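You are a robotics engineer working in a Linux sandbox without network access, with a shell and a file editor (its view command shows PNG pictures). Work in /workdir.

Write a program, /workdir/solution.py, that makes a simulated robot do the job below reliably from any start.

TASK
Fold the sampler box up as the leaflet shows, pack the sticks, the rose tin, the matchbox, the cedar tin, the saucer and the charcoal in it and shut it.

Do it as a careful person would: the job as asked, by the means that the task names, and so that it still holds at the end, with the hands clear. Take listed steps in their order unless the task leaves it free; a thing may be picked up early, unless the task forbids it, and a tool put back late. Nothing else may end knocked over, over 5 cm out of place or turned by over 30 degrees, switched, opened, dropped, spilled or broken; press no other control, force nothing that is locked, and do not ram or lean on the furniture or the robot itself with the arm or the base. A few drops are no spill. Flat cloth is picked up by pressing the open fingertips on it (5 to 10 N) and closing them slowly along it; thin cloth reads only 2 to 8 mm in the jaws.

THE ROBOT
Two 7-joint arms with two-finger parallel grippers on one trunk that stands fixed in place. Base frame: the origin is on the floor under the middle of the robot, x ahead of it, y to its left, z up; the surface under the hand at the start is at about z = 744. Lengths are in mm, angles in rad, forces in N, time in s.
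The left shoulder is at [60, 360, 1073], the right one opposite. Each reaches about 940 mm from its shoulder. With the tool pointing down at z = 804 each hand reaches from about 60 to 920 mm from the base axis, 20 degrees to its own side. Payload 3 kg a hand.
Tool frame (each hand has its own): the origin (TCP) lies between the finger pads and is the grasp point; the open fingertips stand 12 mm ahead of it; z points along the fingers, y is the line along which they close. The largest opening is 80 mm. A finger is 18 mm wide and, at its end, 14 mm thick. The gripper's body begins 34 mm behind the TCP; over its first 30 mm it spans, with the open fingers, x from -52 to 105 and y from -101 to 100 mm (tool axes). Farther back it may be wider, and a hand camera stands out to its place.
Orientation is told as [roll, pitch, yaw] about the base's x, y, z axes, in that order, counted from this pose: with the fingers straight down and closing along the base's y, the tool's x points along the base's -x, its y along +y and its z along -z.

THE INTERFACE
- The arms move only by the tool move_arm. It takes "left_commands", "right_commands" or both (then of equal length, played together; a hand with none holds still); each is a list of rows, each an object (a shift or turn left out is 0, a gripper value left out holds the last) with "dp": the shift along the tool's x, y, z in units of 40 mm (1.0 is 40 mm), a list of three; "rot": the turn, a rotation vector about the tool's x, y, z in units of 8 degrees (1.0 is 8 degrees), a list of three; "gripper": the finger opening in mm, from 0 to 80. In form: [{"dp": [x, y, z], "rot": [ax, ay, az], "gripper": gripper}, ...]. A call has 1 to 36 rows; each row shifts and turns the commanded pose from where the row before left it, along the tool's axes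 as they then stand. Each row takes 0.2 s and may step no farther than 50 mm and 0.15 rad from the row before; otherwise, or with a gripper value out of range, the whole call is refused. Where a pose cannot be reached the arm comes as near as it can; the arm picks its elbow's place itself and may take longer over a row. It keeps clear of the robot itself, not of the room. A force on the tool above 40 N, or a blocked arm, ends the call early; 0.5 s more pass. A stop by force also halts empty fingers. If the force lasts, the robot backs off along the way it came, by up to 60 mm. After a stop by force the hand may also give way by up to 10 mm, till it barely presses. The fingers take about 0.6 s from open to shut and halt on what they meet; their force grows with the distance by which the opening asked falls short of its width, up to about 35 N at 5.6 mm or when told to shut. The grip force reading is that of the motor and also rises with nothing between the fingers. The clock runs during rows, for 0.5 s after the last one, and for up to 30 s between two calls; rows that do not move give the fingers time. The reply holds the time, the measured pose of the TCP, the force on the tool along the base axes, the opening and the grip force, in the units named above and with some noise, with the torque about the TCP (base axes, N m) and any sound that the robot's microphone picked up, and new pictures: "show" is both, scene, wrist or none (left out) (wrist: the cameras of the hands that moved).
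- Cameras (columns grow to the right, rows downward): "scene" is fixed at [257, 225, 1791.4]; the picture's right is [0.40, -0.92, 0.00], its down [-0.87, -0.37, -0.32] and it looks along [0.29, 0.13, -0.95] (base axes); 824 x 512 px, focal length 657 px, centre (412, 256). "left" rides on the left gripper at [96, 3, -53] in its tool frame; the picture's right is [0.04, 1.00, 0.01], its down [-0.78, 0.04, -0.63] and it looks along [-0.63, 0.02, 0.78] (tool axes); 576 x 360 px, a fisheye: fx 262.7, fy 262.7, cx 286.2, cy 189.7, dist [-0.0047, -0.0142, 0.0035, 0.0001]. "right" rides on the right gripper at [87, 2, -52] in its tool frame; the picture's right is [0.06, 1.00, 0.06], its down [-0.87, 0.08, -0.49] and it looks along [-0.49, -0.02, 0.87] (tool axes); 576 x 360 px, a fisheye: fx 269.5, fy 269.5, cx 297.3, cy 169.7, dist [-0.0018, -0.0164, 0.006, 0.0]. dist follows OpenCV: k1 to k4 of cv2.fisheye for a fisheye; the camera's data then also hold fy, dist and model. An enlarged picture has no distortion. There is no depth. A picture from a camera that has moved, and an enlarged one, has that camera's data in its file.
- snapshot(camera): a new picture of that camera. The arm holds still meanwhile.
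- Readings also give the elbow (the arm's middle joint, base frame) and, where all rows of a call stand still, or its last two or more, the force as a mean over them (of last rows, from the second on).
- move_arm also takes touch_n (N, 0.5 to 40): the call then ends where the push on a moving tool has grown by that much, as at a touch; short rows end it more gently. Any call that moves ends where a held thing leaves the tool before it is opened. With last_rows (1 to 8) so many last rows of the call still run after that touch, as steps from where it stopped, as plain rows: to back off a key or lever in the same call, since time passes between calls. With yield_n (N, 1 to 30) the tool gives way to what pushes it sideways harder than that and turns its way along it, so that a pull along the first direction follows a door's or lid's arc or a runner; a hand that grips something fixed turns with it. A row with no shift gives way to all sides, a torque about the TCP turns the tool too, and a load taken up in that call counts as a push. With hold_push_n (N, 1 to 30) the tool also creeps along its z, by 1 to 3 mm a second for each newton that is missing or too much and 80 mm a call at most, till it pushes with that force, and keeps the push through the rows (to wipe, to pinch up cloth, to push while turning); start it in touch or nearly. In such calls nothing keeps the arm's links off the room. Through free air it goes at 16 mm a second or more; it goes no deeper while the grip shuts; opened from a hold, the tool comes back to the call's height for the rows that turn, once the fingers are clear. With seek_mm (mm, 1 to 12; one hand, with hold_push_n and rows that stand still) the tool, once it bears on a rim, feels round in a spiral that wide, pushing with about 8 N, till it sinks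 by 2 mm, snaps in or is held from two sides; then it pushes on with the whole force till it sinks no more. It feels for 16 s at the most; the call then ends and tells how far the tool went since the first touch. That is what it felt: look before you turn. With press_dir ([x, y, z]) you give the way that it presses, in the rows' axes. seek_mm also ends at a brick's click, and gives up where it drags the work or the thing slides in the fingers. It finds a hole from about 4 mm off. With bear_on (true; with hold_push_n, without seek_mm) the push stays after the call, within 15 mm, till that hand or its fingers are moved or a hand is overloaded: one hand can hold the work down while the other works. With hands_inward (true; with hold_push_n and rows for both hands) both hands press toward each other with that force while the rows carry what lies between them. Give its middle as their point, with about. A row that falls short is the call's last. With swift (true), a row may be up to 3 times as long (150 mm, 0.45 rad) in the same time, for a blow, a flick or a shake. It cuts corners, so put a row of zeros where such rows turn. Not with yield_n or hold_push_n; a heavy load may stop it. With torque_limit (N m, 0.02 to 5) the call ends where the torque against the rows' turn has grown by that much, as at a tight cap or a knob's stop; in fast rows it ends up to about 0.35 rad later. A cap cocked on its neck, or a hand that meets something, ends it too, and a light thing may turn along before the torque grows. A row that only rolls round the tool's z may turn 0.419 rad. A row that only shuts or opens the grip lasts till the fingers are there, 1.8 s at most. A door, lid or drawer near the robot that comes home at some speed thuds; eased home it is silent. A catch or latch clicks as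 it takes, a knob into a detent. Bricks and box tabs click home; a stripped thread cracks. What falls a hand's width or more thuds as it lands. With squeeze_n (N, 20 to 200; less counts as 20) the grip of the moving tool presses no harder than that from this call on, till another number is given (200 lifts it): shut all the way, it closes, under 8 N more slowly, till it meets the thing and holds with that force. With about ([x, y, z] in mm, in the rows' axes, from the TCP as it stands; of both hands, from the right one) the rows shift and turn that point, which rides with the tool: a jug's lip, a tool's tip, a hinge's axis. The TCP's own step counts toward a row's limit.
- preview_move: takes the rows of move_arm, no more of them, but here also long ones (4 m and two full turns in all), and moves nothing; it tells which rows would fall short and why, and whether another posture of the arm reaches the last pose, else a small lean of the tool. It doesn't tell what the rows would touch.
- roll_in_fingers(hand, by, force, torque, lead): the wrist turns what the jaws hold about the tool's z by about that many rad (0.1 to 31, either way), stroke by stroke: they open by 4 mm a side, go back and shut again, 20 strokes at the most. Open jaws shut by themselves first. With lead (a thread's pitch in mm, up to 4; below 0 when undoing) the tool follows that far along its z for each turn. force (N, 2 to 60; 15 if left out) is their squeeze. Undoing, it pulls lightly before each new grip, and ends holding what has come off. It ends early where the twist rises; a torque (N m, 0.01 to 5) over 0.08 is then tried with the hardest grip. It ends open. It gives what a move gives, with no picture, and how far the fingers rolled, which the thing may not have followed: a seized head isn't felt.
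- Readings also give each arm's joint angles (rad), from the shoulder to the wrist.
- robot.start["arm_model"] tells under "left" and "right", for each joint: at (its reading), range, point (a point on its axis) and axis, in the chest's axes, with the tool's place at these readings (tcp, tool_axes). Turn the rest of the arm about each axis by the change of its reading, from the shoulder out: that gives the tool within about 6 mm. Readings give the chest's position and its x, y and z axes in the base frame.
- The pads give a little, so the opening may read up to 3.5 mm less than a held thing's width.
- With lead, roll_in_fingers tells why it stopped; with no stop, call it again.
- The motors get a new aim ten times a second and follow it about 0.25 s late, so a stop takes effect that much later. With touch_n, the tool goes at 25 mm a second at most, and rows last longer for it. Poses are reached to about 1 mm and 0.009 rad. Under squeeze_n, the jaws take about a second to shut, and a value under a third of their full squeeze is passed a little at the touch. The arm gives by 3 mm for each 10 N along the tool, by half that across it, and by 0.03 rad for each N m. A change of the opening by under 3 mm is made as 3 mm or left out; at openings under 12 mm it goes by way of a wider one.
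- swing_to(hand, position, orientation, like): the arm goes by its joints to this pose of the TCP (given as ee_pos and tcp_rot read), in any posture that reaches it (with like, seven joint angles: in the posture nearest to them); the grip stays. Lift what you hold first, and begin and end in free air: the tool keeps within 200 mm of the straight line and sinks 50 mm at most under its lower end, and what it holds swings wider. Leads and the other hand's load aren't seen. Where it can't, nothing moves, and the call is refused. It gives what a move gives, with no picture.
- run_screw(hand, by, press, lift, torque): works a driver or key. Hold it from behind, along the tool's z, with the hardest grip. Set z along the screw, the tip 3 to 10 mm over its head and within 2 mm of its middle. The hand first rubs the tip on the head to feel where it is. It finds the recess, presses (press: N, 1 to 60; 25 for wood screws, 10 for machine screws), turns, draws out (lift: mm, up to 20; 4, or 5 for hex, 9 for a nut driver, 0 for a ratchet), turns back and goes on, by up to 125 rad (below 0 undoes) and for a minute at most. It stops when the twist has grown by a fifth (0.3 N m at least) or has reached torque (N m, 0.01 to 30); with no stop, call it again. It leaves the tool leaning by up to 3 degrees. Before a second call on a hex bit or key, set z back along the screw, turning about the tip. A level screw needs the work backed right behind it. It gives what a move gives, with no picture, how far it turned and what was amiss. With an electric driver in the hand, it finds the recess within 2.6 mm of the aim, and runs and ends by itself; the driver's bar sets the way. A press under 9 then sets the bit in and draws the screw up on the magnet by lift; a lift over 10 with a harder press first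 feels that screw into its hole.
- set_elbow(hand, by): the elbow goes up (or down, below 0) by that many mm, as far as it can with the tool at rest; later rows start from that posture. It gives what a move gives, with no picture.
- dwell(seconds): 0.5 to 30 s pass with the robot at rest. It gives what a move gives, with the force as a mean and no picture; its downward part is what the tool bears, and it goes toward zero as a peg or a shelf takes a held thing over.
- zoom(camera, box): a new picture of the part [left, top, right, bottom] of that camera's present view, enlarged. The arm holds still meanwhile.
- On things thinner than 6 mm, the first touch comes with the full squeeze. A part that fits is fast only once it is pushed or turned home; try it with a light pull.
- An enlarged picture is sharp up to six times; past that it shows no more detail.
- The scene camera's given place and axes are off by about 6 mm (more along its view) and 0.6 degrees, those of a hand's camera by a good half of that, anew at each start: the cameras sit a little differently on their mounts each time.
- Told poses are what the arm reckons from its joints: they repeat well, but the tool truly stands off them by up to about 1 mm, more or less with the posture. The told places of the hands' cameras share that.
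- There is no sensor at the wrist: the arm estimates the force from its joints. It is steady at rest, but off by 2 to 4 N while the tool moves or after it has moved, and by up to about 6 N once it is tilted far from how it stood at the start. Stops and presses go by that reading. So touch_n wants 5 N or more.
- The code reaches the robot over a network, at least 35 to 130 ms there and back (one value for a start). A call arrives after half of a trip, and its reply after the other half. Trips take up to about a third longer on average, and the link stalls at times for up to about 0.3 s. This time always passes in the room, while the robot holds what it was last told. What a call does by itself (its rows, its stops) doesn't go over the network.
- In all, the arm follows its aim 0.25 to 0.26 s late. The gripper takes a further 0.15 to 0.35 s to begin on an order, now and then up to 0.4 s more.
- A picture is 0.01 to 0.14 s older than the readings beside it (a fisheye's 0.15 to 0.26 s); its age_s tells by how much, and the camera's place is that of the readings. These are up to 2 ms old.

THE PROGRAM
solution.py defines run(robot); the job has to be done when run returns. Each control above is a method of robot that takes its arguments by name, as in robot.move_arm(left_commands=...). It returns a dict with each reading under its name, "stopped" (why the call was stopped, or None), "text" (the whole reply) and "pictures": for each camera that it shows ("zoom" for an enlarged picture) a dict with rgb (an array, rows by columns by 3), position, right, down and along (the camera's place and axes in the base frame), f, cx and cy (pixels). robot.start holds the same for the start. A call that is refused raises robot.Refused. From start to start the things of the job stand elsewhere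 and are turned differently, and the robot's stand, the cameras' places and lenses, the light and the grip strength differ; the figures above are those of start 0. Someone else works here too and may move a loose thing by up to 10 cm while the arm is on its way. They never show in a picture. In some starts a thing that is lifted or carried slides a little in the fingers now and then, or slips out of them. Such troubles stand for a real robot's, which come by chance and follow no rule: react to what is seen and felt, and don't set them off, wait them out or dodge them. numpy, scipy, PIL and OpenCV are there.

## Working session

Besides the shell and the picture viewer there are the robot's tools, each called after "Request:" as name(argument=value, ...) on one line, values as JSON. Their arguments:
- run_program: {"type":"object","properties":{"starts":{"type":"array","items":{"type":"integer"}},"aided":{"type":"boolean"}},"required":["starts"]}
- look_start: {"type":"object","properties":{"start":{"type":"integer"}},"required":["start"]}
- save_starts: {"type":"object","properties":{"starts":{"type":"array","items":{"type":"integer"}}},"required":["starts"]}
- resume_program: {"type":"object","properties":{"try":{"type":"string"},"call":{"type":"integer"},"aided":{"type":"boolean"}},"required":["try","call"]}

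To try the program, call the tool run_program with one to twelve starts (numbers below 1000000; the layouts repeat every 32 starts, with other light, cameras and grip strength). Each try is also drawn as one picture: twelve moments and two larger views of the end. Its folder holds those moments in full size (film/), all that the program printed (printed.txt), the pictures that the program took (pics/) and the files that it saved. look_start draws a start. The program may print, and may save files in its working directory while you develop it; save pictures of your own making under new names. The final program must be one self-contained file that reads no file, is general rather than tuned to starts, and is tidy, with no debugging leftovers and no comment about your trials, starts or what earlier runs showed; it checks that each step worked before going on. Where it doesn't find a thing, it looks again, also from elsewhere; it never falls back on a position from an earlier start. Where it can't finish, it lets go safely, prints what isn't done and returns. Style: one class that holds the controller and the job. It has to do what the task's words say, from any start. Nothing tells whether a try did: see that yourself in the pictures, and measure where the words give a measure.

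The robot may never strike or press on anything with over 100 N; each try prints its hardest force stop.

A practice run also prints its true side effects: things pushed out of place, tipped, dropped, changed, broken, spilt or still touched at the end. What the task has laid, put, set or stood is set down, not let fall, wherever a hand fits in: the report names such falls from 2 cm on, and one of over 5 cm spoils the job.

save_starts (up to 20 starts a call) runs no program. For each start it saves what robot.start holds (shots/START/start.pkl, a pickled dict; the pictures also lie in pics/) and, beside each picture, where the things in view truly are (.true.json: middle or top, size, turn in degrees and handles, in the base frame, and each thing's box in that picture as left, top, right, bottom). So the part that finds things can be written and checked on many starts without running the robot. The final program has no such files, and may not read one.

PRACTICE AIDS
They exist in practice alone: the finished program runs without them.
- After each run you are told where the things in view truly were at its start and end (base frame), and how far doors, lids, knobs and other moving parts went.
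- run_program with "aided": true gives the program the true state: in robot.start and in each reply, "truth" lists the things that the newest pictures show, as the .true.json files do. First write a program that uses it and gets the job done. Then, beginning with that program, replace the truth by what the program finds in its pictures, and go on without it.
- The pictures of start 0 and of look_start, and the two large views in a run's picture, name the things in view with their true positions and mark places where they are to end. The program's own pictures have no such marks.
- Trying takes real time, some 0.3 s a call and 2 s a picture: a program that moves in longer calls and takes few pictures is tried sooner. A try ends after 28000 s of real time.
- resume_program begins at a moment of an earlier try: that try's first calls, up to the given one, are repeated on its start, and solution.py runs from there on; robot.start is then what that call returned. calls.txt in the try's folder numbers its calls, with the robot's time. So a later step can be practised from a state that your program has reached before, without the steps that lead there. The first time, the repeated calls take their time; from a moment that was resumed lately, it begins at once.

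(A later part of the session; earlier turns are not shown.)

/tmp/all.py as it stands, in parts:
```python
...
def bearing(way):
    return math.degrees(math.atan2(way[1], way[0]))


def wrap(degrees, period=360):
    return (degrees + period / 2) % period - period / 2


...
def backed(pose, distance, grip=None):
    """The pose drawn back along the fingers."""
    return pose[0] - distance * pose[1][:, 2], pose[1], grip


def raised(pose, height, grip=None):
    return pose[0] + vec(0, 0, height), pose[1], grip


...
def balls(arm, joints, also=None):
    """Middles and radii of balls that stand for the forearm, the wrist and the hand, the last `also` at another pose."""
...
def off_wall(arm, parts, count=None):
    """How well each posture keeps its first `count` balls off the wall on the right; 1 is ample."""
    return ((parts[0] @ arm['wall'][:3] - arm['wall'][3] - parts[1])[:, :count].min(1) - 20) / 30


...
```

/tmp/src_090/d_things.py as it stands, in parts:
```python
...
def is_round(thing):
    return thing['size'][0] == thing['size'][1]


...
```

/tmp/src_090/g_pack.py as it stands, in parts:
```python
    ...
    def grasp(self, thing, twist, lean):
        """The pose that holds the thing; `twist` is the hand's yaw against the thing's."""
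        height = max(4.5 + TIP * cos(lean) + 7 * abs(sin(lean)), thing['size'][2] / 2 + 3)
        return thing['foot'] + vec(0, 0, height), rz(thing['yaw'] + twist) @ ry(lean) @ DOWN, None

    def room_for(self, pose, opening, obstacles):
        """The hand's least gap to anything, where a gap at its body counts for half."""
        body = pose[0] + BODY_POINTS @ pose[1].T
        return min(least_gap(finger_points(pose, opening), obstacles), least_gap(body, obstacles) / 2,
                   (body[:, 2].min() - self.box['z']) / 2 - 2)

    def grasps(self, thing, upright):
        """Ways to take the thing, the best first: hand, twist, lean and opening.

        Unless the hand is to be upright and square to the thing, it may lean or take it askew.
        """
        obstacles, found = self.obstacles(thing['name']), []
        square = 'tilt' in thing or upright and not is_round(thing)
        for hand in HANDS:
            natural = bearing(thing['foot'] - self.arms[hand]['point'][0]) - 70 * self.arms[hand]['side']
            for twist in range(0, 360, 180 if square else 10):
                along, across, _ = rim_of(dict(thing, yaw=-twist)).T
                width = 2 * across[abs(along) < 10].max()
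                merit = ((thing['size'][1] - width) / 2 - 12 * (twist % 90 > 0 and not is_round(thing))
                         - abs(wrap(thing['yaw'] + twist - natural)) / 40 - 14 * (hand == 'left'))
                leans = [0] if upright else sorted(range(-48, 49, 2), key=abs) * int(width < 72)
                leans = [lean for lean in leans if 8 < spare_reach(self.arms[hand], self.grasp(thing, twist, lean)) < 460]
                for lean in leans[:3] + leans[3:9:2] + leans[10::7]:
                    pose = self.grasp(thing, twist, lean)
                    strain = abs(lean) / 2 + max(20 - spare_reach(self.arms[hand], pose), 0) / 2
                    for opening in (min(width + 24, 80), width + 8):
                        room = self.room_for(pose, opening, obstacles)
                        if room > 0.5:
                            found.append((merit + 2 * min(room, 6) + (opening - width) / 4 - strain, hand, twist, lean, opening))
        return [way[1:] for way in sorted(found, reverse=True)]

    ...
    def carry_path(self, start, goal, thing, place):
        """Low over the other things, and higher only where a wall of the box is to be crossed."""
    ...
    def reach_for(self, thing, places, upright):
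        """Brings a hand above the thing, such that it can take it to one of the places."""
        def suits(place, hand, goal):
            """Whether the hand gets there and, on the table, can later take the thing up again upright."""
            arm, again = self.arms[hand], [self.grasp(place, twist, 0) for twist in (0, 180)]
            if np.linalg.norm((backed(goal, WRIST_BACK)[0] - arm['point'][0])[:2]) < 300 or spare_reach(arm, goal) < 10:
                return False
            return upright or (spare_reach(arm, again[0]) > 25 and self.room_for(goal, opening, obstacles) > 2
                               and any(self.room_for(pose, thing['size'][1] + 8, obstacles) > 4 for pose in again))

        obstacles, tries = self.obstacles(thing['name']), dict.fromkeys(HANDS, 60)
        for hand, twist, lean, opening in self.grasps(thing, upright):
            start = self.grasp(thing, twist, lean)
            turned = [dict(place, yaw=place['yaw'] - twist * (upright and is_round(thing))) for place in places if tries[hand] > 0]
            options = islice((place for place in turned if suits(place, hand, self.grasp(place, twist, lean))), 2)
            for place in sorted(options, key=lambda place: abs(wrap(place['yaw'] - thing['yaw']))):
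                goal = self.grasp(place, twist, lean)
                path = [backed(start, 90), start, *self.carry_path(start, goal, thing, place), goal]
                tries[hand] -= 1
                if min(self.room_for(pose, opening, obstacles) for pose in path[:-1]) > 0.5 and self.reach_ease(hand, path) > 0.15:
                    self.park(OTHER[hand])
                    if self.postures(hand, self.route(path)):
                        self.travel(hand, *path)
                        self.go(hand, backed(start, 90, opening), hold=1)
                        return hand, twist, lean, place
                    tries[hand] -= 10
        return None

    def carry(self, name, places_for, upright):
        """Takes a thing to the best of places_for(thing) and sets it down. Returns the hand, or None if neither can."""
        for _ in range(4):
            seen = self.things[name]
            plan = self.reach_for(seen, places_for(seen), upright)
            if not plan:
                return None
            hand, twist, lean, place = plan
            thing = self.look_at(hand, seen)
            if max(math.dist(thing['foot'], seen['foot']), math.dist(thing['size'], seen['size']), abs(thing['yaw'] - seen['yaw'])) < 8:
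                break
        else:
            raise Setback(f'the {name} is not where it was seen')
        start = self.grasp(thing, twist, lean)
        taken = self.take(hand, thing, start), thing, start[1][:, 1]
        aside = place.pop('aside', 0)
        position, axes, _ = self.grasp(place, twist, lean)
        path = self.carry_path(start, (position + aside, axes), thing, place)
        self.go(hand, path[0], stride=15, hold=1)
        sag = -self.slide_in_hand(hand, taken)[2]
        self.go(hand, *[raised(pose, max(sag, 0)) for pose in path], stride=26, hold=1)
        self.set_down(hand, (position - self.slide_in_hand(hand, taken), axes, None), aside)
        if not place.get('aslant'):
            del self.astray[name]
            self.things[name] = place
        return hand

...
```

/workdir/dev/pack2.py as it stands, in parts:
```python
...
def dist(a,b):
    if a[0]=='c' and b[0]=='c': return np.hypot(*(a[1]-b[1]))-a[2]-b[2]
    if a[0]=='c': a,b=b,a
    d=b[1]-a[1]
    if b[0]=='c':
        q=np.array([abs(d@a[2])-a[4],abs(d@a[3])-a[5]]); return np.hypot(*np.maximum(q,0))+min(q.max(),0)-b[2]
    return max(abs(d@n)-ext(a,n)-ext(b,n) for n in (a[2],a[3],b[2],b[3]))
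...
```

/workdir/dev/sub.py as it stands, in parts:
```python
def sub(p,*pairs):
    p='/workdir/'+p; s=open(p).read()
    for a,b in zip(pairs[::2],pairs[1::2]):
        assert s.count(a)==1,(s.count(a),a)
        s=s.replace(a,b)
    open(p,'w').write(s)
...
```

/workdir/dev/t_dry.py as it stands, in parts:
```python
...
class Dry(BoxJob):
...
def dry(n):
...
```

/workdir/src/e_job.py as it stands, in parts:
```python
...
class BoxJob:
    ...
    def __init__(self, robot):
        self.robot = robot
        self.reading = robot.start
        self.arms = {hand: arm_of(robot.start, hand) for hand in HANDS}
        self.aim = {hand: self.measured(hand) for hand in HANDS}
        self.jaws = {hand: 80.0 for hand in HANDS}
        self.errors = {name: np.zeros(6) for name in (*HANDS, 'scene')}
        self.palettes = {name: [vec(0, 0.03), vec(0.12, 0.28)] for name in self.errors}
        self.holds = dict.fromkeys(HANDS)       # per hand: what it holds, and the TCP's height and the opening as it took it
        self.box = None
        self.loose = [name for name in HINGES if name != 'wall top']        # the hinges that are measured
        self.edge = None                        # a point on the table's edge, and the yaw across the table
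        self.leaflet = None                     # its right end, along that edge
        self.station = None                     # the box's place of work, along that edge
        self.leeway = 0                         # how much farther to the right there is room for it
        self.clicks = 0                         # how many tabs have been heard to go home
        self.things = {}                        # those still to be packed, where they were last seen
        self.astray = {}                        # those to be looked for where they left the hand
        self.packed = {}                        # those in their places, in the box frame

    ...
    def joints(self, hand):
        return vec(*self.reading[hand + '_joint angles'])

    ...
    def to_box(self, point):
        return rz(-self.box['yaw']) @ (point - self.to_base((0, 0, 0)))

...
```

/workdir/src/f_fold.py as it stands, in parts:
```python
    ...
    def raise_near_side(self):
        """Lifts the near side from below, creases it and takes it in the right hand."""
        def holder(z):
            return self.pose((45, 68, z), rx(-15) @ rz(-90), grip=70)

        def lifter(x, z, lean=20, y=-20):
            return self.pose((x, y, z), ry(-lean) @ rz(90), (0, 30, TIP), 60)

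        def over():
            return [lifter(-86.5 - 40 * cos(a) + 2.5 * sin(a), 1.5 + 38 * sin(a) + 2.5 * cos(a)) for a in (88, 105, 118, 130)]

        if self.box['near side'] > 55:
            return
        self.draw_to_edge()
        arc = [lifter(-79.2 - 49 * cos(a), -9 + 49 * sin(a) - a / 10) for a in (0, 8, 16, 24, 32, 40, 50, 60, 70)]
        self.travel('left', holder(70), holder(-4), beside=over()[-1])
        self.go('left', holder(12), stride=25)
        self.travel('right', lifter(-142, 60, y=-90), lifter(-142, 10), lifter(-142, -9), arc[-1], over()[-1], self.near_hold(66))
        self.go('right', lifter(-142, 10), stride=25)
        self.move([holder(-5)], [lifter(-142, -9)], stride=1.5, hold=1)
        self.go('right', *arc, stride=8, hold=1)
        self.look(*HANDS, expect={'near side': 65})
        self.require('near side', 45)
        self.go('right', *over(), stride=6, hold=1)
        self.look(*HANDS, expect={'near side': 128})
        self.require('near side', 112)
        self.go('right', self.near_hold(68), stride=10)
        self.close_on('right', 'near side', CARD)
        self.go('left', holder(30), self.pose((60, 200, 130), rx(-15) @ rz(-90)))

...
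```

Request:
resume_program(try="090_start30", call=44, aided=true)

```text
start 30: the program ran to its end; ended at 100 s after 26 calls; force stops 1, the hardest at 40 N; side effects: sampler is still touched; sampler left side is still touched; picture: runs/092_start30/film.png
truly, at the start (base frame, mm): sampler box middle [453.0, 62.0, 735.0], turned -5.0 degrees; sticks middle [546.0, -298.0, 744.0], turned -7.0 degrees; sampler box inside top [453.0, 63.0, 737.0], turned -5.0 degrees; rose tin middle [406.0, -373.0, 745.0], turned 23.0 degrees; matchbox middle [746.0, -334.0, 742.0], turned -73.0 degrees; cedar tin middle [416.0, -221.0, 745.0], turned 131.0 degrees; saucer middle [503.0, -418.0, 742.0], turned 24.0 degrees; charcoal middle [581.0, -413.0, 744.0], turned 48.0 degrees; sampler box front wall middle [443.0, -49.0, 735.0], turned to -0.0 degrees (shut 90.0, open 0.0); sampler box wall top middle [441.0, -77.0, 735.0], turned to -0.0 degrees (shut 90.0, open 0.0); sampler box inner wall middle [439.0, -104.0, 735.0], turned to 0.0 degrees (shut 90.0, open 0.0); sampler box right front ear middle [554.0, -60.0, 735.0], turned to -0.0 degrees (shut 90.0, open 0.0); sampler box right side middle [563.0, 52.0, 735.0], turned to 0.0 degrees (shut 90.0, open 0.0); sampler box left front ear middle [332.0, -41.0, 735.0], turned to -0.0 degrees (shut 90.0, open 0.0); box leaflet middle [753.0, 8.0, 867.0], turned -96.0 degrees; sampler box left side middle [342.0, 71.0, 735.0], turned to -0.0 degrees (shut 90.0, open 0.0)
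truly, at the end (base frame, mm): sampler box middle [483.0, 63.0, 735.0], turned 0.0 degrees; sticks middle [546.0, -298.0, 744.0], turned -7.0 degrees; sampler box inside top [483.0, 65.0, 737.0], turned 0.0 degrees; rose tin middle [406.0, -373.0, 745.0], turned 23.0 degrees; cedar tin middle [416.0, -221.0, 745.0], turned 131.0 degrees; charcoal middle [581.0, -413.0, 744.0], turned 48.0 degrees; sampler box left side middle [382.0, 64.0, 756.0], turned to 55.4 degrees (shut 90.0, open 0.0); sampler box back wall middle [483.0, 174.0, 735.0], turned to 0.0 degrees (shut 90.0, open 0.0); sampler box left front ear middle [382.0, -49.0, 756.0], turned to 0.0 degrees (shut 90.0, open 0.0); sampler box right back ear middle [594.0, 173.0, 736.0], turned to 1.2 degrees (shut 90.0, open 0.0); sampler box right side middle [594.0, 63.0, 735.0], turned to 0.0 degrees (shut 90.0, open 0.0); sampler box left back ear middle [383.0, 174.0, 756.0], turned to 0.0 degrees (shut 90.0, open 0.0); sampler box front wall middle [482.0, -48.0, 735.0], turned to 0.0 degrees (shut 90.0, open 0.0); sampler box lid middle [484.0, 280.0, 735.0], turned to -0.0 degrees (shut 90.0, open 0.0); sampler box wall top middle [482.0, -76.0, 735.0], turned to -0.0 degrees (shut 90.0, open 0.0); sampler box right lid wing middle [585.0, 283.0, 735.0], turned to 0.0 degrees (shut 90.0, open 0.0)
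truly, parts that move: sampler box front wall turns from 90 (shut) to 0 (open) degrees: -0 at the start, -0 to -0 on the way, 0 at the end; sampler box wall top turns from 90 (shut) to 0 (open) degrees: -0 at the start, -0 to -0 on the way, -0 at the end; sampler box inner wall turns from 90 (shut) to 0 (open) degrees: 0 at the start, 0 to 0 on the way, 0 at the end; sampler box right front ear turns from 90 (shut) to 0 (open) degrees: -0 at the start, -0 to -0 on the way, 0 at the end; sampler box right side turns from 90 (shut) to 0 (open) degrees: 0 at the start, 0 to 0 on the way, 0 at the end; sampler box left front ear turns from 90 (shut) to 0 (open) degrees: -0 at the start, -0 to -0 on the way, 0 at the end; sampler box left side turns from 90 (shut) to 0 (open) degrees: -0 at the start, -0 to 68.4 on the way, 55.4 at the end; sampler box lid turns from 90 (shut) to 0 (open) degrees: 0 at the start, 0 to 0 on the way, -0 at the end
raise the near side stopped in row 6 (left hand): the force on the tool passed its limit at 40 N (the readings are from after the stop); the commanded pose is now the measured one
```

```bash
cd /workdir; sed -i 's/self.move(\[holder(-5)\]/self.move([holder(-4)]/' src/f_fold.py; sed -n '/== pack_sticks/,/== pack_rose/p' runs/090_start20/log.txt | grep -v 'travel\|review\|let_go' | cut -c1-150 | head -60; sed -n '/== raise_far/,/== fold_front/p' runs/090_start25/log.txt | cut -c1-170 | head -16
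```

```text
== pack_sticks MARK 321 718s
    m #322 park:5 l[1 285 148] F[-0 -0 -1] w79.6 c180
    m #324 look_down:1 r[1 -83 148] F[-1 0 2] w34.6 c454
    m #326 look_down:2 r[94 -370 278] F[-2 -1 0] w79.6 c669
    m #329 look_down:2 r[-36 -340 278] F[0 -0 1] w79.6 c617
  S #330 sti[-0.2 0.3 0.1]y0 ros[1.3 -0.2 0.1] mat[0.3 2.0 0.1]y-0 ced[0.0 -0.1 0.1] sau[-0.8 -0.3 0.1] cha[0.6 -0.4 0.1]y1
    m #332 reach_for:23 r[-93 -370 94] F[-0 1 3] w49.5 c645
  A #333 r sti[0.6 -0.9 0.1]y-0 mv1
    m #334 take:4 r[-95 -369 28] F[1 -0 2] w49.5 c670
    m #335 take:5 r[-95 -369 5] F[-2 -0 2] w49.5 c676
    m #336 take:7 r[-95 -369 5] F[-2 -1 2] w0.0 c676
    m #337 take:7 r[-95 -369 5] F[-2 -1 2] w50.6 c676
!! SETBACK the sticks is not between the fingers [('pack', 1886), ('carry', 1821), ('take', 1841), ('close_on', 1026)]
  L #340 setback  err[0.0 -0.2 -0.4] y0.1
    m #352 look_down:2 r[-94 -369 158] F[-1 0 1] w79.9 c651
    m #355 look_down:2 r[-94 -369 158] F[-1 1 2] w79.9 c648
    m #358 look_down:2 r[-94 -369 158] F[-2 0 2] w79.9 c649
  F #359 sticks 32s sti[-0.3 0.3 -0.2]y-1 [-19 -404 0] [115 26 20] None
    m #361 reach_for:23 r[-19 -403 95] F[0 1 2] w79.9 c678
  A #362 r sti[0.2 0.3 -0.2]y-1 mv0
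    m #363 take:4 r[-20 -403 29] F[-1 -0 2] w79.9 c680
    m #364 take:5 r[-20 -403 5] F[0 -1 2] w79.9 c678
    m #365 take:7 r[-20 -403 5] F[0 -1 2] w25.0 c678
    m #367 carry:18 r[-20 -403 38] F[-0 -1 2] w25.0 c681
  H #368 [0.0 -0.0 0.0] sti[5.3 0.0 -0.6]y-51 w25.0
    m #369 carry:20 r[-11 -200 39] F[1 -0 1] w25.0 c512
  H #370 [0.0 -0.0 0.0] sti[3.6 -3.7 -0.9]y-50 w25.0
    m #371 set_down:3 r[-11 -200 32] F[-0 -0 2] w25.0 c512
    m #372 set_down:4 r[-11 -200 12] F[-1 0 2] w25.0 c514
    m #373 set_down:6 r[-10 -200 12] F[-1 -1 11] w25.0 c514
    m #374 set_down:7 r[-11 -200 12] F[0 -0 2] w25.0 c515
    m #375 set_down:8 r[-11 -200 12] F[1 0 1] w29.2 c514
    m #376 set_down:9 r[-11 -200 37] F[-0 -0 1] w29.2 c511
    m #377 set_down:10 r[-11 -200 107] F[-1 -0 2] w29.2 c509
    m #378 reach_for:22 r[-11 -200 148] F[-1 -1 1] w29.2 c513
    m #380 reach_for:23 r[-11 -200 94] F[-0 0 2] w50.0 c549
  A #381 r sti[-2.5 -2.9 8.1]y-3 TILT9 mv7
    m #382 reach_for:22 r[-12 -200 148] F[0 0 2] w50.0 c538
    m #384 reach_for:23 r[-4 -201 94] F[-0 -0 2] w50.0 c551
  A #385 r sti[1.2 -0.6 8.1]y1 TILT9 mv4
    m #386 take:4 r[-9 -203 29] F[-0 2 3] w50.0 c569
    m #387 take:5 r[-8 -203 4] F[0 -2 2] w50.0 c575
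    m #388 take:7 r[-8 -203 4] F[1 -1 2] w26.3 c575
!! SETBACK the sticks is not held by its middle [('pack', 1886), ('carry', 1821), ('take', 1844)]
  L #392 setback  err[0.3 0.2 -0.4] y0.2 BW=-0
    m #405 look_down:2 r[-8 -203 158] F[-2 -0 2] w79.6 c541
    m #408 look_down:2 r[-8 -203 158] F[0 -0 1] w79.6 c546
    m #411 look_down:2 r[-8 -203 158] F[0 0 2] w79.6 c547
  F #412 sticks 28s sti[0.1 -0.3 -0.8]y0 TILT9 [-7 -204 9] [115 26 20] None
    m #414 reach_for:23 r[-7 -204 103] F[-0 0 2] w49.7 c553
  A #415 r sti[-4.5 3.8 -0.8]y0 TILT9 mv6
    m #416 take:4 r[-3 -209 37] F[-1 -0 3] w49.7 c572
    m #417 take:5 r[-2 -208 14] F[-1 1 3] w49.7 c578
    m #418 take:7 r[-2 -208 14] F[-1 1 3] w25.7 c577
    m #420 carry:18 r[-3 -209 38] F[1 -0 2] w25.6 c570
  H #421 [-0.0 0.0 0.0] sti[-3.8 5.1 -0.4]y0 TILT9 w25.6
    m #422 carry:20 r[-2 58 68] F[-1 0 2] w25.6 c345
  H #423 [-0.0 0.0 0.0] sti[-6.4 0.2 -0.5]y0 TILT9 w25.6
    m #424 set_down:3 r[-2 58 36] F[-1 0 0] w25.6 c351
    m #425 set_down:4 r[-1 58 11] F[-0 -0 3] w25.0 c356
== raise_far_side MARK 69 106s
    m #70 raise_far_side:15 r[-96 -20 28] F[3 0 3] w2.6 c211
  L #72 raise_far_side:16 0.86 mv[0 0 0] err[-0.1 -0.1 0.2] y0.1 NS=69
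    m #73 raise_far_side:17 l[81 194 149] F[-0 -1 -1] w70.3 c214
    m #74 travel l[104 49 149] F[0 -1 1] w70.3 [2.2 -0.9 -1.7 2.3 -0.7 1.1 -0.6] [273 526 1257]
    m #75 raise_far_side:18 r[-97 -24 49] F[1 1 0] w2.3 c161
!! SETBACK the blank slid in the fingers [('raise_far_side', 1361)]
  L #80 setback  err[3.6 -8.3 12.2] y-1.9 TILT5 NS=69(62)
    m #82 let_go:10 l[116 56 191] F[-1 -1 1] w70.3 c174
    m #83 let_go:7 r[-98 -24 32] F[-1 -0 1] w2.3 c168
    m #84 let_go:8 r[-98 -23 32] F[-0 0 1] w42.2 c168
    m #85 let_go:10 r[-116 -28 72] F[1 -0 0] w42.2 c196
    m #86 review:5 l[116 56 258] F[-0 -2 -0] w70.3 c203
    m #87 travel l[49 217 270] F[-0 -1 0] w70.3 [1.3 -1.0 -1.0 2.6 -0.9 1.3 -0.7] [65 615 1277]
    m #88 review:5 r[-116 -29 259] F[1 -0 0] w42.2 c209
    m #89 travel r[-20 -111 270] F[-0 0 2] w42.2 [1.7 -0.3 -0.8 2.4 -0.3 1.0 -0.5] [128 -406 1389]
```

```bash
cd /workdir; cat src/d_things.py | sed -n 1,75p; cd dev; cat > /tmp/t.py <<'E'
from t_dry import *
import t_dry
_g=Dry.go
def go(s,h,*p,**k):
    try: return _g(s,h,*p,**k)
    finally: print(h,len(p),s.to_box(s.aim[h][0]).round(),'yaw%.0f'%bearing(-s.aim[h][1][:,0]),s.joints(h).round(2).tolist(),off_wall(s.arms[h],balls(s.arms[h],s.joints(h)[None]),3))
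Dry.go=go
_p=Dry.postures
def postures(s,h,r,b=None):
    x=_p(s,h,r,b); print('  P',[(q.round(1).tolist(),round(w,2)) for q,w in x[:3]]); return x
Dry.postures=postures
print(dry(3))
E
FROM='pack the charcoal' OMP_NUM_THREADS=1 PYTHONPATH=. python /tmp/t.py
```

```text
# ---------------------------------------------------------------------------------------------
# The things to pack
# ---------------------------------------------------------------------------------------------

# name: (length, width and height; length and width of the frame or rim on top; tint against the card's white)
THINGS = {
    'sticks': ((115, 26, 20), (107.4, 21.2), (0.15, 0.75)),
    'rose tin': ((48, 48, 22), (44.6, 44.6), (0.32, -0.08)),
    'matchbox': ((53, 36, 16), (48.8, 29.5), (0.44, 0.47)),
    'cedar tin': ((48, 48, 22), (44.6, 44.6), (-0.25, 0.23)),
    'saucer': ((48, 48, 16), (41.3, 41.3), (0.0, 0.0)),
    'charcoal': ((52, 34, 20), (47.9, 27.9), (-0.23, -0.37)),
}
# name: (X and Y in the box; yaw; how far beside that place it is lowered, clear of its neighbours).
# The places leave room for the fingers, and for the wings and the flap that come down later.
PLACES = {
    'sticks': ((-2, 63), 0, (0, -5)),
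    'rose tin': ((-53, 9), 21, (1, -4)),
    'matchbox': ((45, 18), 140, (-4, -5)),
    'cedar tin': ((-4, 1), 5, (3, -9)),
    'saucer': ((-29, -44), 73, (1, -4)),
    'charcoal': ((33, -42), 90, (2, -4)),
}
SURE, LIKELY = 0.70, 0.55               # scores of a match


def is_round(thing):
    return thing['size'][0] == thing['size'][1]


def outline_of(thing, margin=0):
    """The thing's corners around its own middle, counterclockwise, in the base frame's axes."""
    half = vec(*thing['size'][:2]) / 2 + margin
    corners = [(cos(a), sin(a)) for a in range(0, 360, 10)] if is_round(thing) else [(1, 1), (-1, 1), (-1, -1), (1, -1)]
    return corners * half @ rz(thing['yaw'])[:2, :2].T


def rim_of(thing):
    """Points all along the thing's outline, around its foot."""
    corners = np.pad(outline_of(thing), ((0, 0), (0, 1)))
    shares = np.arange(0, 1, 1 if is_round(thing) else 0.05)
    return np.concatenate([corners + share * (np.roll(corners, 1, 0) - corners) for share in shares])


def thing_solid(thing, margin=0):
    return placed(prism(outline_of(thing, margin), 0, thing['size'][2] + margin), thing['foot'], np.eye(3))


def gap_to(thing, points):
    """How far points of the base frame are from the thing, seen from above."""
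    local = (points[..., :2] - thing['foot'][:2]) @ rz(thing['yaw'])[:2, :2]
    if is_round(thing):
        return np.linalg.norm(local, axis=-1) - thing['size'][0] / 2
    return np.linalg.norm(np.maximum(abs(local) - vec(*thing['size'][:2]) / 2, 0), axis=-1)


def colour_maps(camera, table_height, solids):
    """The camera with maps of how far away table and solids are, and of how much each pixel has each thing's colour."""
    white, wood = camera['palette']
    tints = np.float32([tint for _, _, tint in THINGS.values()] + [wood - white, (0.7, -0.15)])
    tints[0, 1] = tints[-2, 1] + 0.24       # the sticks are told from the table by being yellower
    distance = ((tint_of(log_colour(camera['rgb'], 1.0))[:, :, None] - np.float32(white) - tints) ** 2).sum(-1)
    weights = (distance + 0.004) ** -2.0
    likeness = dict(zip(THINGS, (weights / weights.sum(-1, keepdims=True)).transpose(2, 0, 1).copy()))
    pixels, sight = pixel_grid(camera, 3)
    maps = np.zeros(camera['rgb'].shape, np.float32)
    maps[pixels[:, 1], pixels[:, 0]] = np.transpose(cast(camera['position'], sight, [vec((0, 0, 1, table_height)), *solids]))
    solid, _, depth = cv2.split(cv2.dilate(np.minimum(maps, 2000), np.ones((3, 3))))
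    likeness['saucer'][solid > 0] = np.nan  # it is as white as the card, the leaflet and the hands
    return dict(camera, likeness=likeness, depth=cv2.erode(depth, np.ones((5, 5))), colour=log_colour(camera['rgb']))


def seen_at(camera, image, points):
    """What a map of the camera's holds where it shows these points; NaN where they are hidden."""
    pixels = project(camera, points)Traceback (most recent call last):
  File "/tmp/t.py", line 1, in <module>
    from t_dry import *
  File "/workdir/dev/t_dry.py", line 2, in <module>
    from load import *
  File "/workdir/dev/load.py", line 2, in <module>
    _s=''.join(open(_f).read() for _f in sorted(glob.glob('/workdir/src/*.py'))); open('/tmp/all.py','w').write(_s); exec(compile(_s,'/tmp/all.py','exec'))
                                                                                                                     ~~~~^^^^^^^^^^^^^^^^^^^^^^^^^^^^^^^^^^
  File "/tmp/all.py", line 12, in <module>
    import cv2
ModuleNotFoundError: No module named 'cv2'
```

```bash
cd /workdir/dev; cp /tmp/t.py t_tmp.py; FROM='pack the charcoal' OMP_NUM_THREADS=1 python t_tmp.py
```

```text
  P [([-0.4, -0.1, 0.8, 2.7, 0.1, 0.5, -1.3], np.float64(1.01)), ([-0.3, -0.1, 0.7, 2.7, 0.1, 0.5, -1.3], np.float64(1.01)), ([-0.3, -0.1, 0.7, 2.7, 0.1, 0.5, -1.3], np.float64(1.02))]
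right 2 [  45. -518.  259.] yaw-0 [-0.38, -0.32, 0.02, 2.64, 0.01, 0.82, -0.37] [2.7]
  P [([-0.2, -0.0, 0.8, 2.6, 0.0, 0.5, -0.9], np.float64(1.1)), ([-0.2, -0.0, 0.8, 2.6, 0.0, 0.5, -0.9], np.float64(1.1)), ([-0.1, -0.0, 0.7, 2.6, 0.0, 0.5, -0.9], np.float64(1.11))]
  P [([-0.9, 0.2, 0.9, 2.5, -0.2, 0.5, -0.2], np.float64(0.75)), ([-0.9, 0.2, 0.9, 2.5, -0.2, 0.5, -0.2], np.float64(0.75)), ([-0.8, 0.1, 0.9, 2.5, -0.2, 0.5, -0.3], np.float64(0.74))]
right 2 [-29. -44. 160.] yaw64 [0.11, 0.04, 0.47, 2.57, -0.04, 0.54, -0.51] [4.9]
  P [([-0.9, 0.2, 0.9, 2.5, -0.2, 0.5, -0.2], np.float64(0.75)), ([-0.9, 0.2, 0.9, 2.5, -0.2, 0.5, -0.2], np.float64(0.75)), ([-0.8, 0.1, 0.9, 2.5, -0.2, 0.5, -0.3], np.float64(0.74))]
right 1 [ 110. -238.  160.] yaw26 [-0.88, 0.18, 0.91, 2.49, -0.24, 0.49, -0.22] [1.8]
right 1 [ 110. -238.  107.] yaw26 [-0.73, 0.34, 0.72, 2.47, -0.52, 0.39, -0.02] [1.]
right 1 [ 116. -235.   41.] yaw26 [-0.53, 0.53, 0.48, 2.38, -0.75, 0.3, 0.15] [0.9]
right 1 [ 116. -235.   17.] yaw26 [-0.47, 0.59, 0.41, 2.35, -0.81, 0.26, 0.2] [1.]
right 1 [ 116. -235.   17.] yaw26 [-0.47, 0.59, 0.41, 2.35, -0.81, 0.26, 0.2] [1.]
right 1 [ 116. -235.   51.] yaw26 [-0.56, 0.5, 0.52, 2.4, -0.72, 0.31, 0.13] [0.9]
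right 13 [ -45. -200.   51.] yaw82 [-0.69, 0.34, 0.68, 2.77, -1.02, 0.17, -0.45] [1.1]
right 1 [ -45. -200.   45.] yaw82 [-0.64, 0.36, 0.63, 2.76, -1.07, 0.16, -0.4] [1.2]
right 1 [ -45. -200.   20.] yaw82 [-0.5, 0.45, 0.46, 2.69, -1.28, 0.13, -0.22] [1.3]
right 2 [ -45. -200.   20.] yaw82 [-0.5, 0.45, 0.46, 2.69, -1.28, 0.13, -0.22] [1.3]
right 1 [ -45. -200.    9.] yaw82 [-0.45, 0.49, 0.41, 2.65, -1.37, 0.12, -0.14] [1.4]
right 1 [ -45. -200.    9.] yaw82 [-0.45, 0.49, 0.41, 2.65, -1.37, 0.12, -0.14] [1.4]
right 1 [ -45. -200.   34.] yaw82 [-0.56, 0.4, 0.54, 2.73, -1.16, 0.14, -0.33] [1.3]
right 1 [ -45. -200.  104.] yaw82 [-1.41, 0.18, 1.53, 2.88, -0.44, 0.26, -0.88] [1.5]
  P [([-0.2, -0.3, 0.5, 2.9, 0.3, 0.5, -2.9], np.float64(0.31)), ([-0.1, -0.3, 0.5, 2.9, 0.2, 0.5, -2.9], np.float64(0.27)), ([-0.3, -0.3, 0.7, 2.9, 0.4, 0.5, -3.0], np.float64(0.06))]
right 2 [ -45. -200.  104.] yaw82 [-1.79, 0.03, 2.07, 2.9, 0.17, 0.23, -1.3] [3.5]
3 524s ch FAIL pack the charcoal the right elbow would meet the wall [1889, 1814]  charcoal:jumpr-9  charcoal:elbow-4
```

```bash
cd /workdir; dev/py <<'E'
from sub import *
sub('src/d_things.py','''def outline_of(thing, margin=0):''','''def squared(thing, twist):
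    """The hand's yaw against the thing's, once the closing jaws have turned the thing square to them."""
    if is_round(thing):
        return twist
    return twist - wrap(twist - 90 * (abs(wrap(twist, 180)) > bearing(thing['size'][1::-1])), 180)


def outline_of(thing, margin=0):''')
sub('src/g_pack.py','''            start = self.grasp(thing, twist, lean)
            turned = [dict(place, yaw=place['yaw'] - twist * (upright and is_round(thing))) for place in places if tries[hand] > 0]
            options = islice((place for place in turned if suits(place, hand, self.grasp(place, twist, lean))), 2)
            for place in sorted(options, key=lambda place: abs(wrap(place['yaw'] - thing['yaw']))):
                goal = self.grasp(place, twist, lean)
                path = [backed(start, 90), start, *self.carry_path(start, goal, thing, place), goal]
                tries[hand] -= 1
                if min(self.room_for(pose, opening, obstacles) for pose in path[:-1])''','''            start, held = self.grasp(thing, twist, lean), squared(thing, twist)
            turned = [dict(place, yaw=place['yaw'] - twist * (upright and is_round(thing))) for place in places if tries[hand] > 0]
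            options = islice((place for place in turned if suits(place, hand, self.grasp(place, held, lean))), 2)
            for place in sorted(options, key=lambda place: abs(wrap(place['yaw'] + held - thing['yaw'] - twist))):
                goal = self.grasp(place, held, lean)
                path = [backed(start, 90), start, *self.carry_path(start, goal, thing, place), goal, raised(goal, 140)]
                tries[hand] -= 1
                if min(self.room_for(pose, opening, obstacles) for pose in path[:-2])''',
'''        position, axes, _ = self.grasp(place, twist, lean)''','''        position, axes, _ = self.grasp(place, squared(thing, twist), lean)''',
'''                         - abs(wrap(thing['yaw'] + twist - natural)) / 40 - 14 * (hand == 'left'))
''','''                         - abs(wrap(thing['yaw'] + twist - natural)) / 40 - 14 * (hand == 'left')
                         - 10 * sum(math.dist(foot, thing['foot']) < 15 and abs(wrap(thing['yaw'] + twist - yaw)) < 25
                                    for foot, yaw in self.tried))
''',
'''        start = self.grasp(thing, twist, lean)
        taken =''','''        start = self.grasp(thing, twist, lean)
        self.tried.append((thing['foot'], thing['yaw'] + twist))
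        taken =''',
'''        if not place.get('aslant'):
            del self.astray[name]''','''        self.tried.clear()
        if not place.get('aslant'):
            del self.astray[name]''')
sub('src/e_job.py','''        self.packed = {}  ''','''        self.tried = []                         # the places and yaws of grasps that came to nothing
        self.packed = {}  ''')
E
grep -n "def bearing" -A3 src/*.py; cd dev; cat t_far.py; time FROM='pack the sticks' TO='shut the lid' OMP_NUM_THREADS=1 python t_dry.py
```

```text
src/a_model.py:74:def bearing(way):
src/a_model.py-75-    return math.degrees(math.atan2(way[1], way[0]))
src/a_model.py-76-
src/a_model.py-77-
# far things with perturbed wall estimates: t_far.py START 'name' 
from t_dry import *
def one(a):
    n,name,dd,dl=a; st,T=shot(n); f=Fake(st); j=Dry(f); A,B=pickle.load(open('/tmp/dry/%d pack the %s'%(n,name),'rb')); j.__dict__.update(A); f.__dict__.update(B); j.notes=[]; f.worst={}
    j.edge=(j.edge[0]+dd*rz(j.edge[1])[:,0],j.edge[1]); j.leaflet+=dl; j.arms['right']['wall'],=j.walls()[1]; j.locate_things(); t=j.things[name]; t0=time.time()
    r=j.reach_for(t,j.free_places(t,j.on_table(j.to_base((0,-170,0)))[1]),False)
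    return '%d %s %d %d %s: %s %.0fs'%(n,name[:3],dd,dl,(j.on_table(t['foot'])-(0,j.leaflet,0)).round()[:2],r and r[:3],time.time()-t0)
if __name__=='__main__':
    from multiprocessing import Pool
    for l in Pool(2).imap(one,[(int(a.split(':')[0]),a.split(':')[1],dd,dl) for a in sys.argv[1:] for dd,dl in ((0,0),(-7,0),(-7,-6),(-12,-10),(-12,8))]): print(l)
0 579s Lst,Lst,ro,Lma,Lma,Lce,sa,Lch
1 514s st,ro,ma,ce,ce,sa,ch
2 519s st,ro,ma,ce,sa,ch,ch
3 548s st,ro,ma,ce,ce,sa,sa,ch,ch
4 559s st,ro,ro,ma,ce,ce,sa,ch
5 539s st,ro,ro,ma,ma,ce,sa,ch  rose tin:limr-7
6 475s st,ro,ma,ce,sa,ch
7 561s st,ro,ma,ma,ce,sa,ch
8 516s st,ro,ma,ce,sa,ch
9 495s st,ro,ma,ce,sa,ch
10 505s st,ro,ma,ma,ce,sa,sa,ch
11 566s st,ro,ro,ma,ce,sa,sa,ch  rose tin:limr-1
12 516s st,ro,ma,ce,sa,ch,ch
13 474s st,ro,ma,ce,sa,ch
14 516s st,ro,ma,ce,ce,sa,ch
15 514s st,ro,ma,ce,sa,ch
16 518s st,ro,ma,ma,ce,sa,ch
17 495s st,ro,ma,ce,sa,ch
18 497s st,ro,ma,ce,sa,ch
19 499s st,ro,ma,ce,sa,ch
20 515s st,ro,ma,ce,sa,ch
21 495s st,ro,ma,ce,sa,ch,ch
22 571s Lst,Lro,ro,Lma,Lma,Lce,Lsa,Lch,Lch
23 521s st,ro,ma,ce,ce,sa,ch
24 537s st,ro,ma,ce,sa,ch,ch
25 476s st,ro,ma,ce,sa,ch
26 538s st,st,ro,ma,ce,sa,ch he sticks:limr-0
27 493s st,ro,ma,ce,sa,ch
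28 494s st,ro,ma,ce,sa,ch
29 514s st,ro,ma,ma,ce,sa,ch
30 498s st,ro,ma,ma,ce,sa,ch
31 494s st,ro,ma,ce,ce,sa,ch
real	1m41.266s
user	3m0.575s
sys	0m0.443s
```

```bash
cd /workdir; cp -r src /tmp/src_093; MF=5 dev/build
```

```text
(no output)
```

Request:
run_program(starts=[224,228,240,245,246,225,227,232,237,238,253,230], aided=true)

```text
start 224: the program ran to its end; ended at 738 s after 506 calls; force stops 0; side effects: none; picture: runs/093_start224/film.png
truly, at the start (base frame, mm): sampler box middle [468.0, 395.0, 745.0], turned 27.0 degrees; sticks middle [680.0, 168.0, 754.0], turned 29.0 degrees; sampler box inside top [467.0, 397.0, 747.0], turned 27.0 degrees; rose tin middle [628.0, 216.0, 755.0], turned 141.0 degrees; matchbox middle [824.0, 107.0, 752.0], turned -174.0 degrees; cedar tin middle [808.0, 287.0, 755.0], turned 36.0 degrees; saucer middle [576.0, 147.0, 752.0], turned 100.0 degrees; charcoal middle [704.0, 75.0, 754.0], turned 122.0 degrees; box leaflet middle [694.0, 560.0, 877.0], turned -55.0 degrees; sampler box right back ear middle [516.0, 544.0, 745.0], turned to 0.0 degrees (shut 90.0, open 0.0); sampler box right side middle [567.0, 446.0, 745.0], turned to 0.0 degrees (shut 90.0, open 0.0); sampler box back wall middle [417.0, 494.0, 745.0], turned to -0.0 degrees (shut 90.0, open 0.0); sampler box right lid wing middle [457.0, 637.0, 745.0], turned to 0.0 degrees (shut 90.0, open 0.0); sampler box lid middle [369.0, 589.0, 745.0], turned to 0.0 degrees (shut 90.0, open 0.0); sampler box right front ear middle [618.0, 346.0, 745.0], turned to -0.0 degrees (shut 90.0, open 0.0); sampler box front wall middle [519.0, 296.0, 745.0], turned to -0.0 degrees (shut 90.0, open 0.0)
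truly, at the end (base frame, mm): sampler box middle [536.0, 271.0, 745.0], turned 36.0 degrees; sticks middle [767.0, -81.0, 754.0], turned 32.0 degrees; sampler box inside top [535.0, 272.0, 747.0], turned 36.0 degrees; rose tin middle [618.0, 60.0, 755.0], turned 141.0 degrees; matchbox middle [824.0, 107.0, 752.0], turned -174.0 degrees; cedar tin middle [808.0, 287.0, 755.0], turned 36.0 degrees; saucer middle [672.0, -14.0, 752.0], turned 100.0 degrees; charcoal middle [704.0, 75.0, 754.0], turned 122.0 degrees; sampler box wall top middle [584.0, 203.0, 795.0], turned to 87.1 degrees (shut 90.0, open 0.0); sampler box front wall middle [586.0, 200.0, 770.0], turned to 89.4 degrees (shut 90.0, open 0.0); sampler box inner wall middle [582.0, 206.0, 771.0], turned to 92.1 degrees (shut 90.0, open 0.0); sampler box right lid wing middle [474.0, 495.0, 771.0], turned to 94.2 degrees (shut 90.0, open 0.0); sampler box lid flap middle [356.0, 522.0, 775.0], turned to 54.6 degrees (shut 90.0, open 0.0); sampler box left lid wing middle [343.0, 402.0, 771.0], turned to 93.8 degrees (shut 90.0, open 0.0); sampler box lid middle [409.0, 447.0, 752.0], turned to 3.4 degrees (shut 90.0, open 0.0); sampler box left side middle [465.0, 220.0, 770.0], turned to 89.1 degrees (shut 90.0, open 0.0)
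truly, parts that move: sampler box right back ear turns from 90 (shut) to 0 (open) degrees: 0 at the start, 0 to 89.4 on the way, 89.2 at the end; sampler box right side turns from 90 (shut) to 0 (open) degrees: 0 at the start, 0 to 133.5 on the way, 89.1 at the end; sampler box back wall turns from 90 (shut) to 0 (open) degrees: -0 at the start, -2.4 to 86.3 on the way, 0.8 at the end; sampler box right lid wing turns from 90 (shut) to 0 (open) degrees: 0 at the start, 0 to 172 on the way, 94.2 at the end; sampler box lid turns from 90 (shut) to 0 (open) degrees: 0 at the start, 0 to 25 on the way, 3.4 at the end; sampler box right front ear turns from 90 (shut) to 0 (open) degrees: -0 at the start, -0 to 92.7 on the way, 89.6 at the end; sampler box front wall turns from 90 (shut) to 0 (open) degrees: -0 at the start, -0 to 90.7 on the way, 89.4 at the end; sampler box lid flap turns from 90 (shut) to 0 (open) degrees: 0 at the start, -0.1 to 109.7 on the way, 54.6 at the end
pack the sticks the sticks is not between the fingers
pack the sticks no hand can bring the sticks into the box
pack the sticks no hand can bring the sticks into the box
pack the sticks no hand can bring the sticks into the box
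pack the sticks no hand can bring the sticks into the box

start 228: the program ran to its end; ended at 863 s after 571 calls; force stops 0; side effects: none; picture: runs/093_start228/film.png
truly, at the start (base frame, mm): sampler box middle [675.0, 105.0, 747.0], turned 28.0 degrees; sticks middle [693.0, -209.0, 755.0], turned 179.0 degrees; sampler box inside top [674.0, 106.0, 748.0], turned 28.0 degrees; rose tin middle [870.0, -168.0, 756.0], turned -9.0 degrees; matchbox middle [805.0, -341.0, 753.0], turned -177.0 degrees; cedar tin middle [878.0, -246.0, 756.0], turned -91.0 degrees; saucer middle [645.0, -152.0, 754.0], turned 55.0 degrees; charcoal middle [774.0, -133.0, 755.0], turned 77.0 degrees; sampler box left side middle [577.0, 52.0, 747.0], turned to 0.0 degrees (shut 90.0, open 0.0); sampler box left back ear middle [525.0, 150.0, 747.0], turned to 0.0 degrees (shut 90.0, open 0.0); sampler box back wall middle [622.0, 203.0, 747.0], turned to -0.0 degrees (shut 90.0, open 0.0); sampler box left front ear middle [630.0, -47.0, 747.0], turned to -0.0 degrees (shut 90.0, open 0.0); sampler box front wall middle [728.0, 7.0, 747.0], turned to -0.0 degrees (shut 90.0, open 0.0); sampler box left lid wing middle [481.0, 251.0, 747.0], turned to 0.0 degrees (shut 90.0, open 0.0); sampler box wall top middle [741.0, -18.0, 747.0], turned to -0.0 degrees (shut 90.0, open 0.0); sampler box lid middle [572.0, 296.0, 747.0], turned to 0.0 degrees (shut 90.0, open 0.0)
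truly, at the end (base frame, mm): sampler box left front ear middle [595.0, -35.0, 772.0], turned to 89.6 degrees (shut 90.0, open 0.0); sampler box wall top middle [650.0, -21.0, 796.0], turned to 88.0 degrees (shut 90.0, open 0.0); sampler box front wall middle [651.0, -24.0, 772.0], turned to 89.4 degrees (shut 90.0, open 0.0); sampler box inner wall middle [649.0, -17.0, 772.0], turned to 91.3 degrees (shut 90.0, open 0.0); sampler box left side middle [545.0, 38.0, 772.0], turned to 89.6 degrees (shut 90.0, open 0.0); sampler box left lid wing middle [550.0, 44.0, 774.0], turned to 93.4 degrees (shut 90.0, open 0.0)
truly, parts that move: sampler box left side turns from 90 (shut) to 0 (open) degrees: 0 at the start, 0 to 133.5 on the way, 89.6 at the end; sampler box left back ear turns from 90 (shut) to 0 (open) degrees: 0 at the start, 0 to 90.5 on the way, 89.6 at the end; sampler box back wall turns from 90 (shut) to 0 (open) degrees: -0 at the start, -2.4 to 90.5 on the way, 87.6 at the end; sampler box left front ear turns from 90 (shut) to 0 (open) degrees: -0 at the start, -0 to 107.8 on the way, 89.6 at the end; sampler box front wall turns from 90 (shut) to 0 (open) degrees: -0 at the start, -0 to 90.9 on the way, 89.4 at the end; sampler box left lid wing turns from 90 (shut) to 0 (open) degrees: 0 at the start, 0 to 172 on the way, 93.4 at the end; sampler box wall top turns from 90 (shut) to 0 (open) degrees: -0 at the start, -0.1 to 99 on the way, 88 at the end; sampler box lid turns from 90 (shut) to 0 (open) degrees: 0 at the start, -1.7 to 94.7 on the way, 94.7 at the end
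pack the cedar tin something slipped out of the fingers

start 240: the program ran to its end; ended at 808 s after 533 calls; force stops 0; side effects: none; picture: runs/093_start240/film.png
truly, at the start (base frame, mm): sampler box middle [550.0, 19.0, 736.0], turned 18.0 degrees; sticks middle [651.0, -241.0, 744.0], turned -9.0 degrees; sampler box inside top [549.0, 21.0, 737.0], turned 18.0 degrees; rose tin middle [763.0, -351.0, 745.0], turned -114.0 degrees; matchbox middle [916.0, -223.0, 742.0], turned -116.0 degrees; cedar tin middle [535.0, -398.0, 745.0], turned 110.0 degrees; saucer middle [754.0, -222.0, 743.0], turned -50.0 degrees; charcoal middle [675.0, -169.0, 744.0], turned 3.0 degrees; sampler box right back ear middle [622.0, 158.0, 736.0], turned to 0.0 degrees (shut 90.0, open 0.0); sampler box back wall middle [516.0, 125.0, 736.0], turned to -0.0 degrees (shut 90.0, open 0.0); sampler box right side middle [656.0, 53.0, 736.0], turned to 0.0 degrees (shut 90.0, open 0.0); box leaflet middle [824.0, 120.0, 867.0], turned -80.0 degrees; sampler box right lid wing middle [578.0, 260.0, 736.0], turned to 0.0 degrees (shut 90.0, open 0.0); sampler box lid middle [483.0, 226.0, 736.0], turned to 0.0 degrees (shut 90.0, open 0.0); sampler box left back ear middle [410.0, 91.0, 736.0], turned to 0.0 degrees (shut 90.0, open 0.0); sampler box right front ear middle [690.0, -54.0, 736.0], turned to -0.0 degrees (shut 90.0, open 0.0)
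truly, at the end (base frame, mm): green leaf bowl middle [402.0, 566.0, 749.0], turned -100.0 degrees; yellow leaf bowl middle [494.0, 581.0, 749.0], turned -65.0 degrees; pink leaf bowl middle [578.0, 596.0, 749.0], turned -115.0 degrees; sampler box left front ear middle [520.0, -75.0, 761.0], turned to 89.6 degrees (shut 90.0, open 0.0); sampler box wall top middle [576.0, -67.0, 785.0], turned to 87.6 degrees (shut 90.0, open 0.0); blue pond dish middle [501.0, 755.0, 749.0], turned -80.0 degrees; sampler box front wall middle [577.0, -70.0, 761.0], turned to 89.4 degrees (shut 90.0, open 0.0); sampler box inner wall middle [576.0, -63.0, 761.0], turned to 91.5 degrees (shut 90.0, open 0.0); sampler box left side middle [479.0, 4.0, 761.0], turned to 89.6 degrees (shut 90.0, open 0.0); sampler box left lid wing middle [484.0, 9.0, 762.0], turned to 93.2 degrees (shut 90.0, open 0.0); sampler box lid middle [564.0, 23.0, 782.0], turned to 94.7 degrees (shut 90.0, open 0.0); burner leaflet middle [708.0, 790.0, 867.0], turned -80.0 degrees; sampler box right side middle [650.0, 28.0, 761.0], turned to 89.6 degrees (shut 90.0, open 0.0); sampler box left back ear middle [494.0, 90.0, 761.0], turned to 89.6 degrees (shut 90.0, open 0.0)
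truly, parts that move: sampler box right back ear turns from 90 (shut) to 0 (open) degrees: 0 at the start, -0.2 to 90.2 on the way, 89.6 at the end; sampler box back wall turns from 90 (shut) to 0 (open) degrees: -0 at the start, -2.5 to 90.5 on the way, 87.6 at the end; sampler box right side turns from 90 (shut) to 0 (open) degrees: 0 at the start, 0 to 134.1 on the way, 89.6 at the end; sampler box right lid wing turns from 90 (shut) to 0 (open) degrees: 0 at the start, 0 to 172 on the way, 94.1 at the end; sampler box lid turns from 90 (shut) to 0 (open) degrees: 0 at the start, -0.1 to 94.7 on the way, 94.7 at the end; sampler box left back ear turns from 90 (shut) to 0 (open) degrees: 0 at the start, 0 to 91.6 on the way, 89.6 at the end; sampler box right front ear turns from 90 (shut) to 0 (open) degrees: -0 at the start, -0.2 to 97.6 on the way, 89.6 at the end; sampler box left lid wing turns from 90 (shut) to 0 (open) degrees: 0 at the start, 0 to 172 on the way, 93.2 at the end
pack the charcoal something slipped out of the fingers

start 245: the program ran to its end; ended at 734 s after 482 calls; force stops 0; side effects: none; picture: runs/093_start245/film.png
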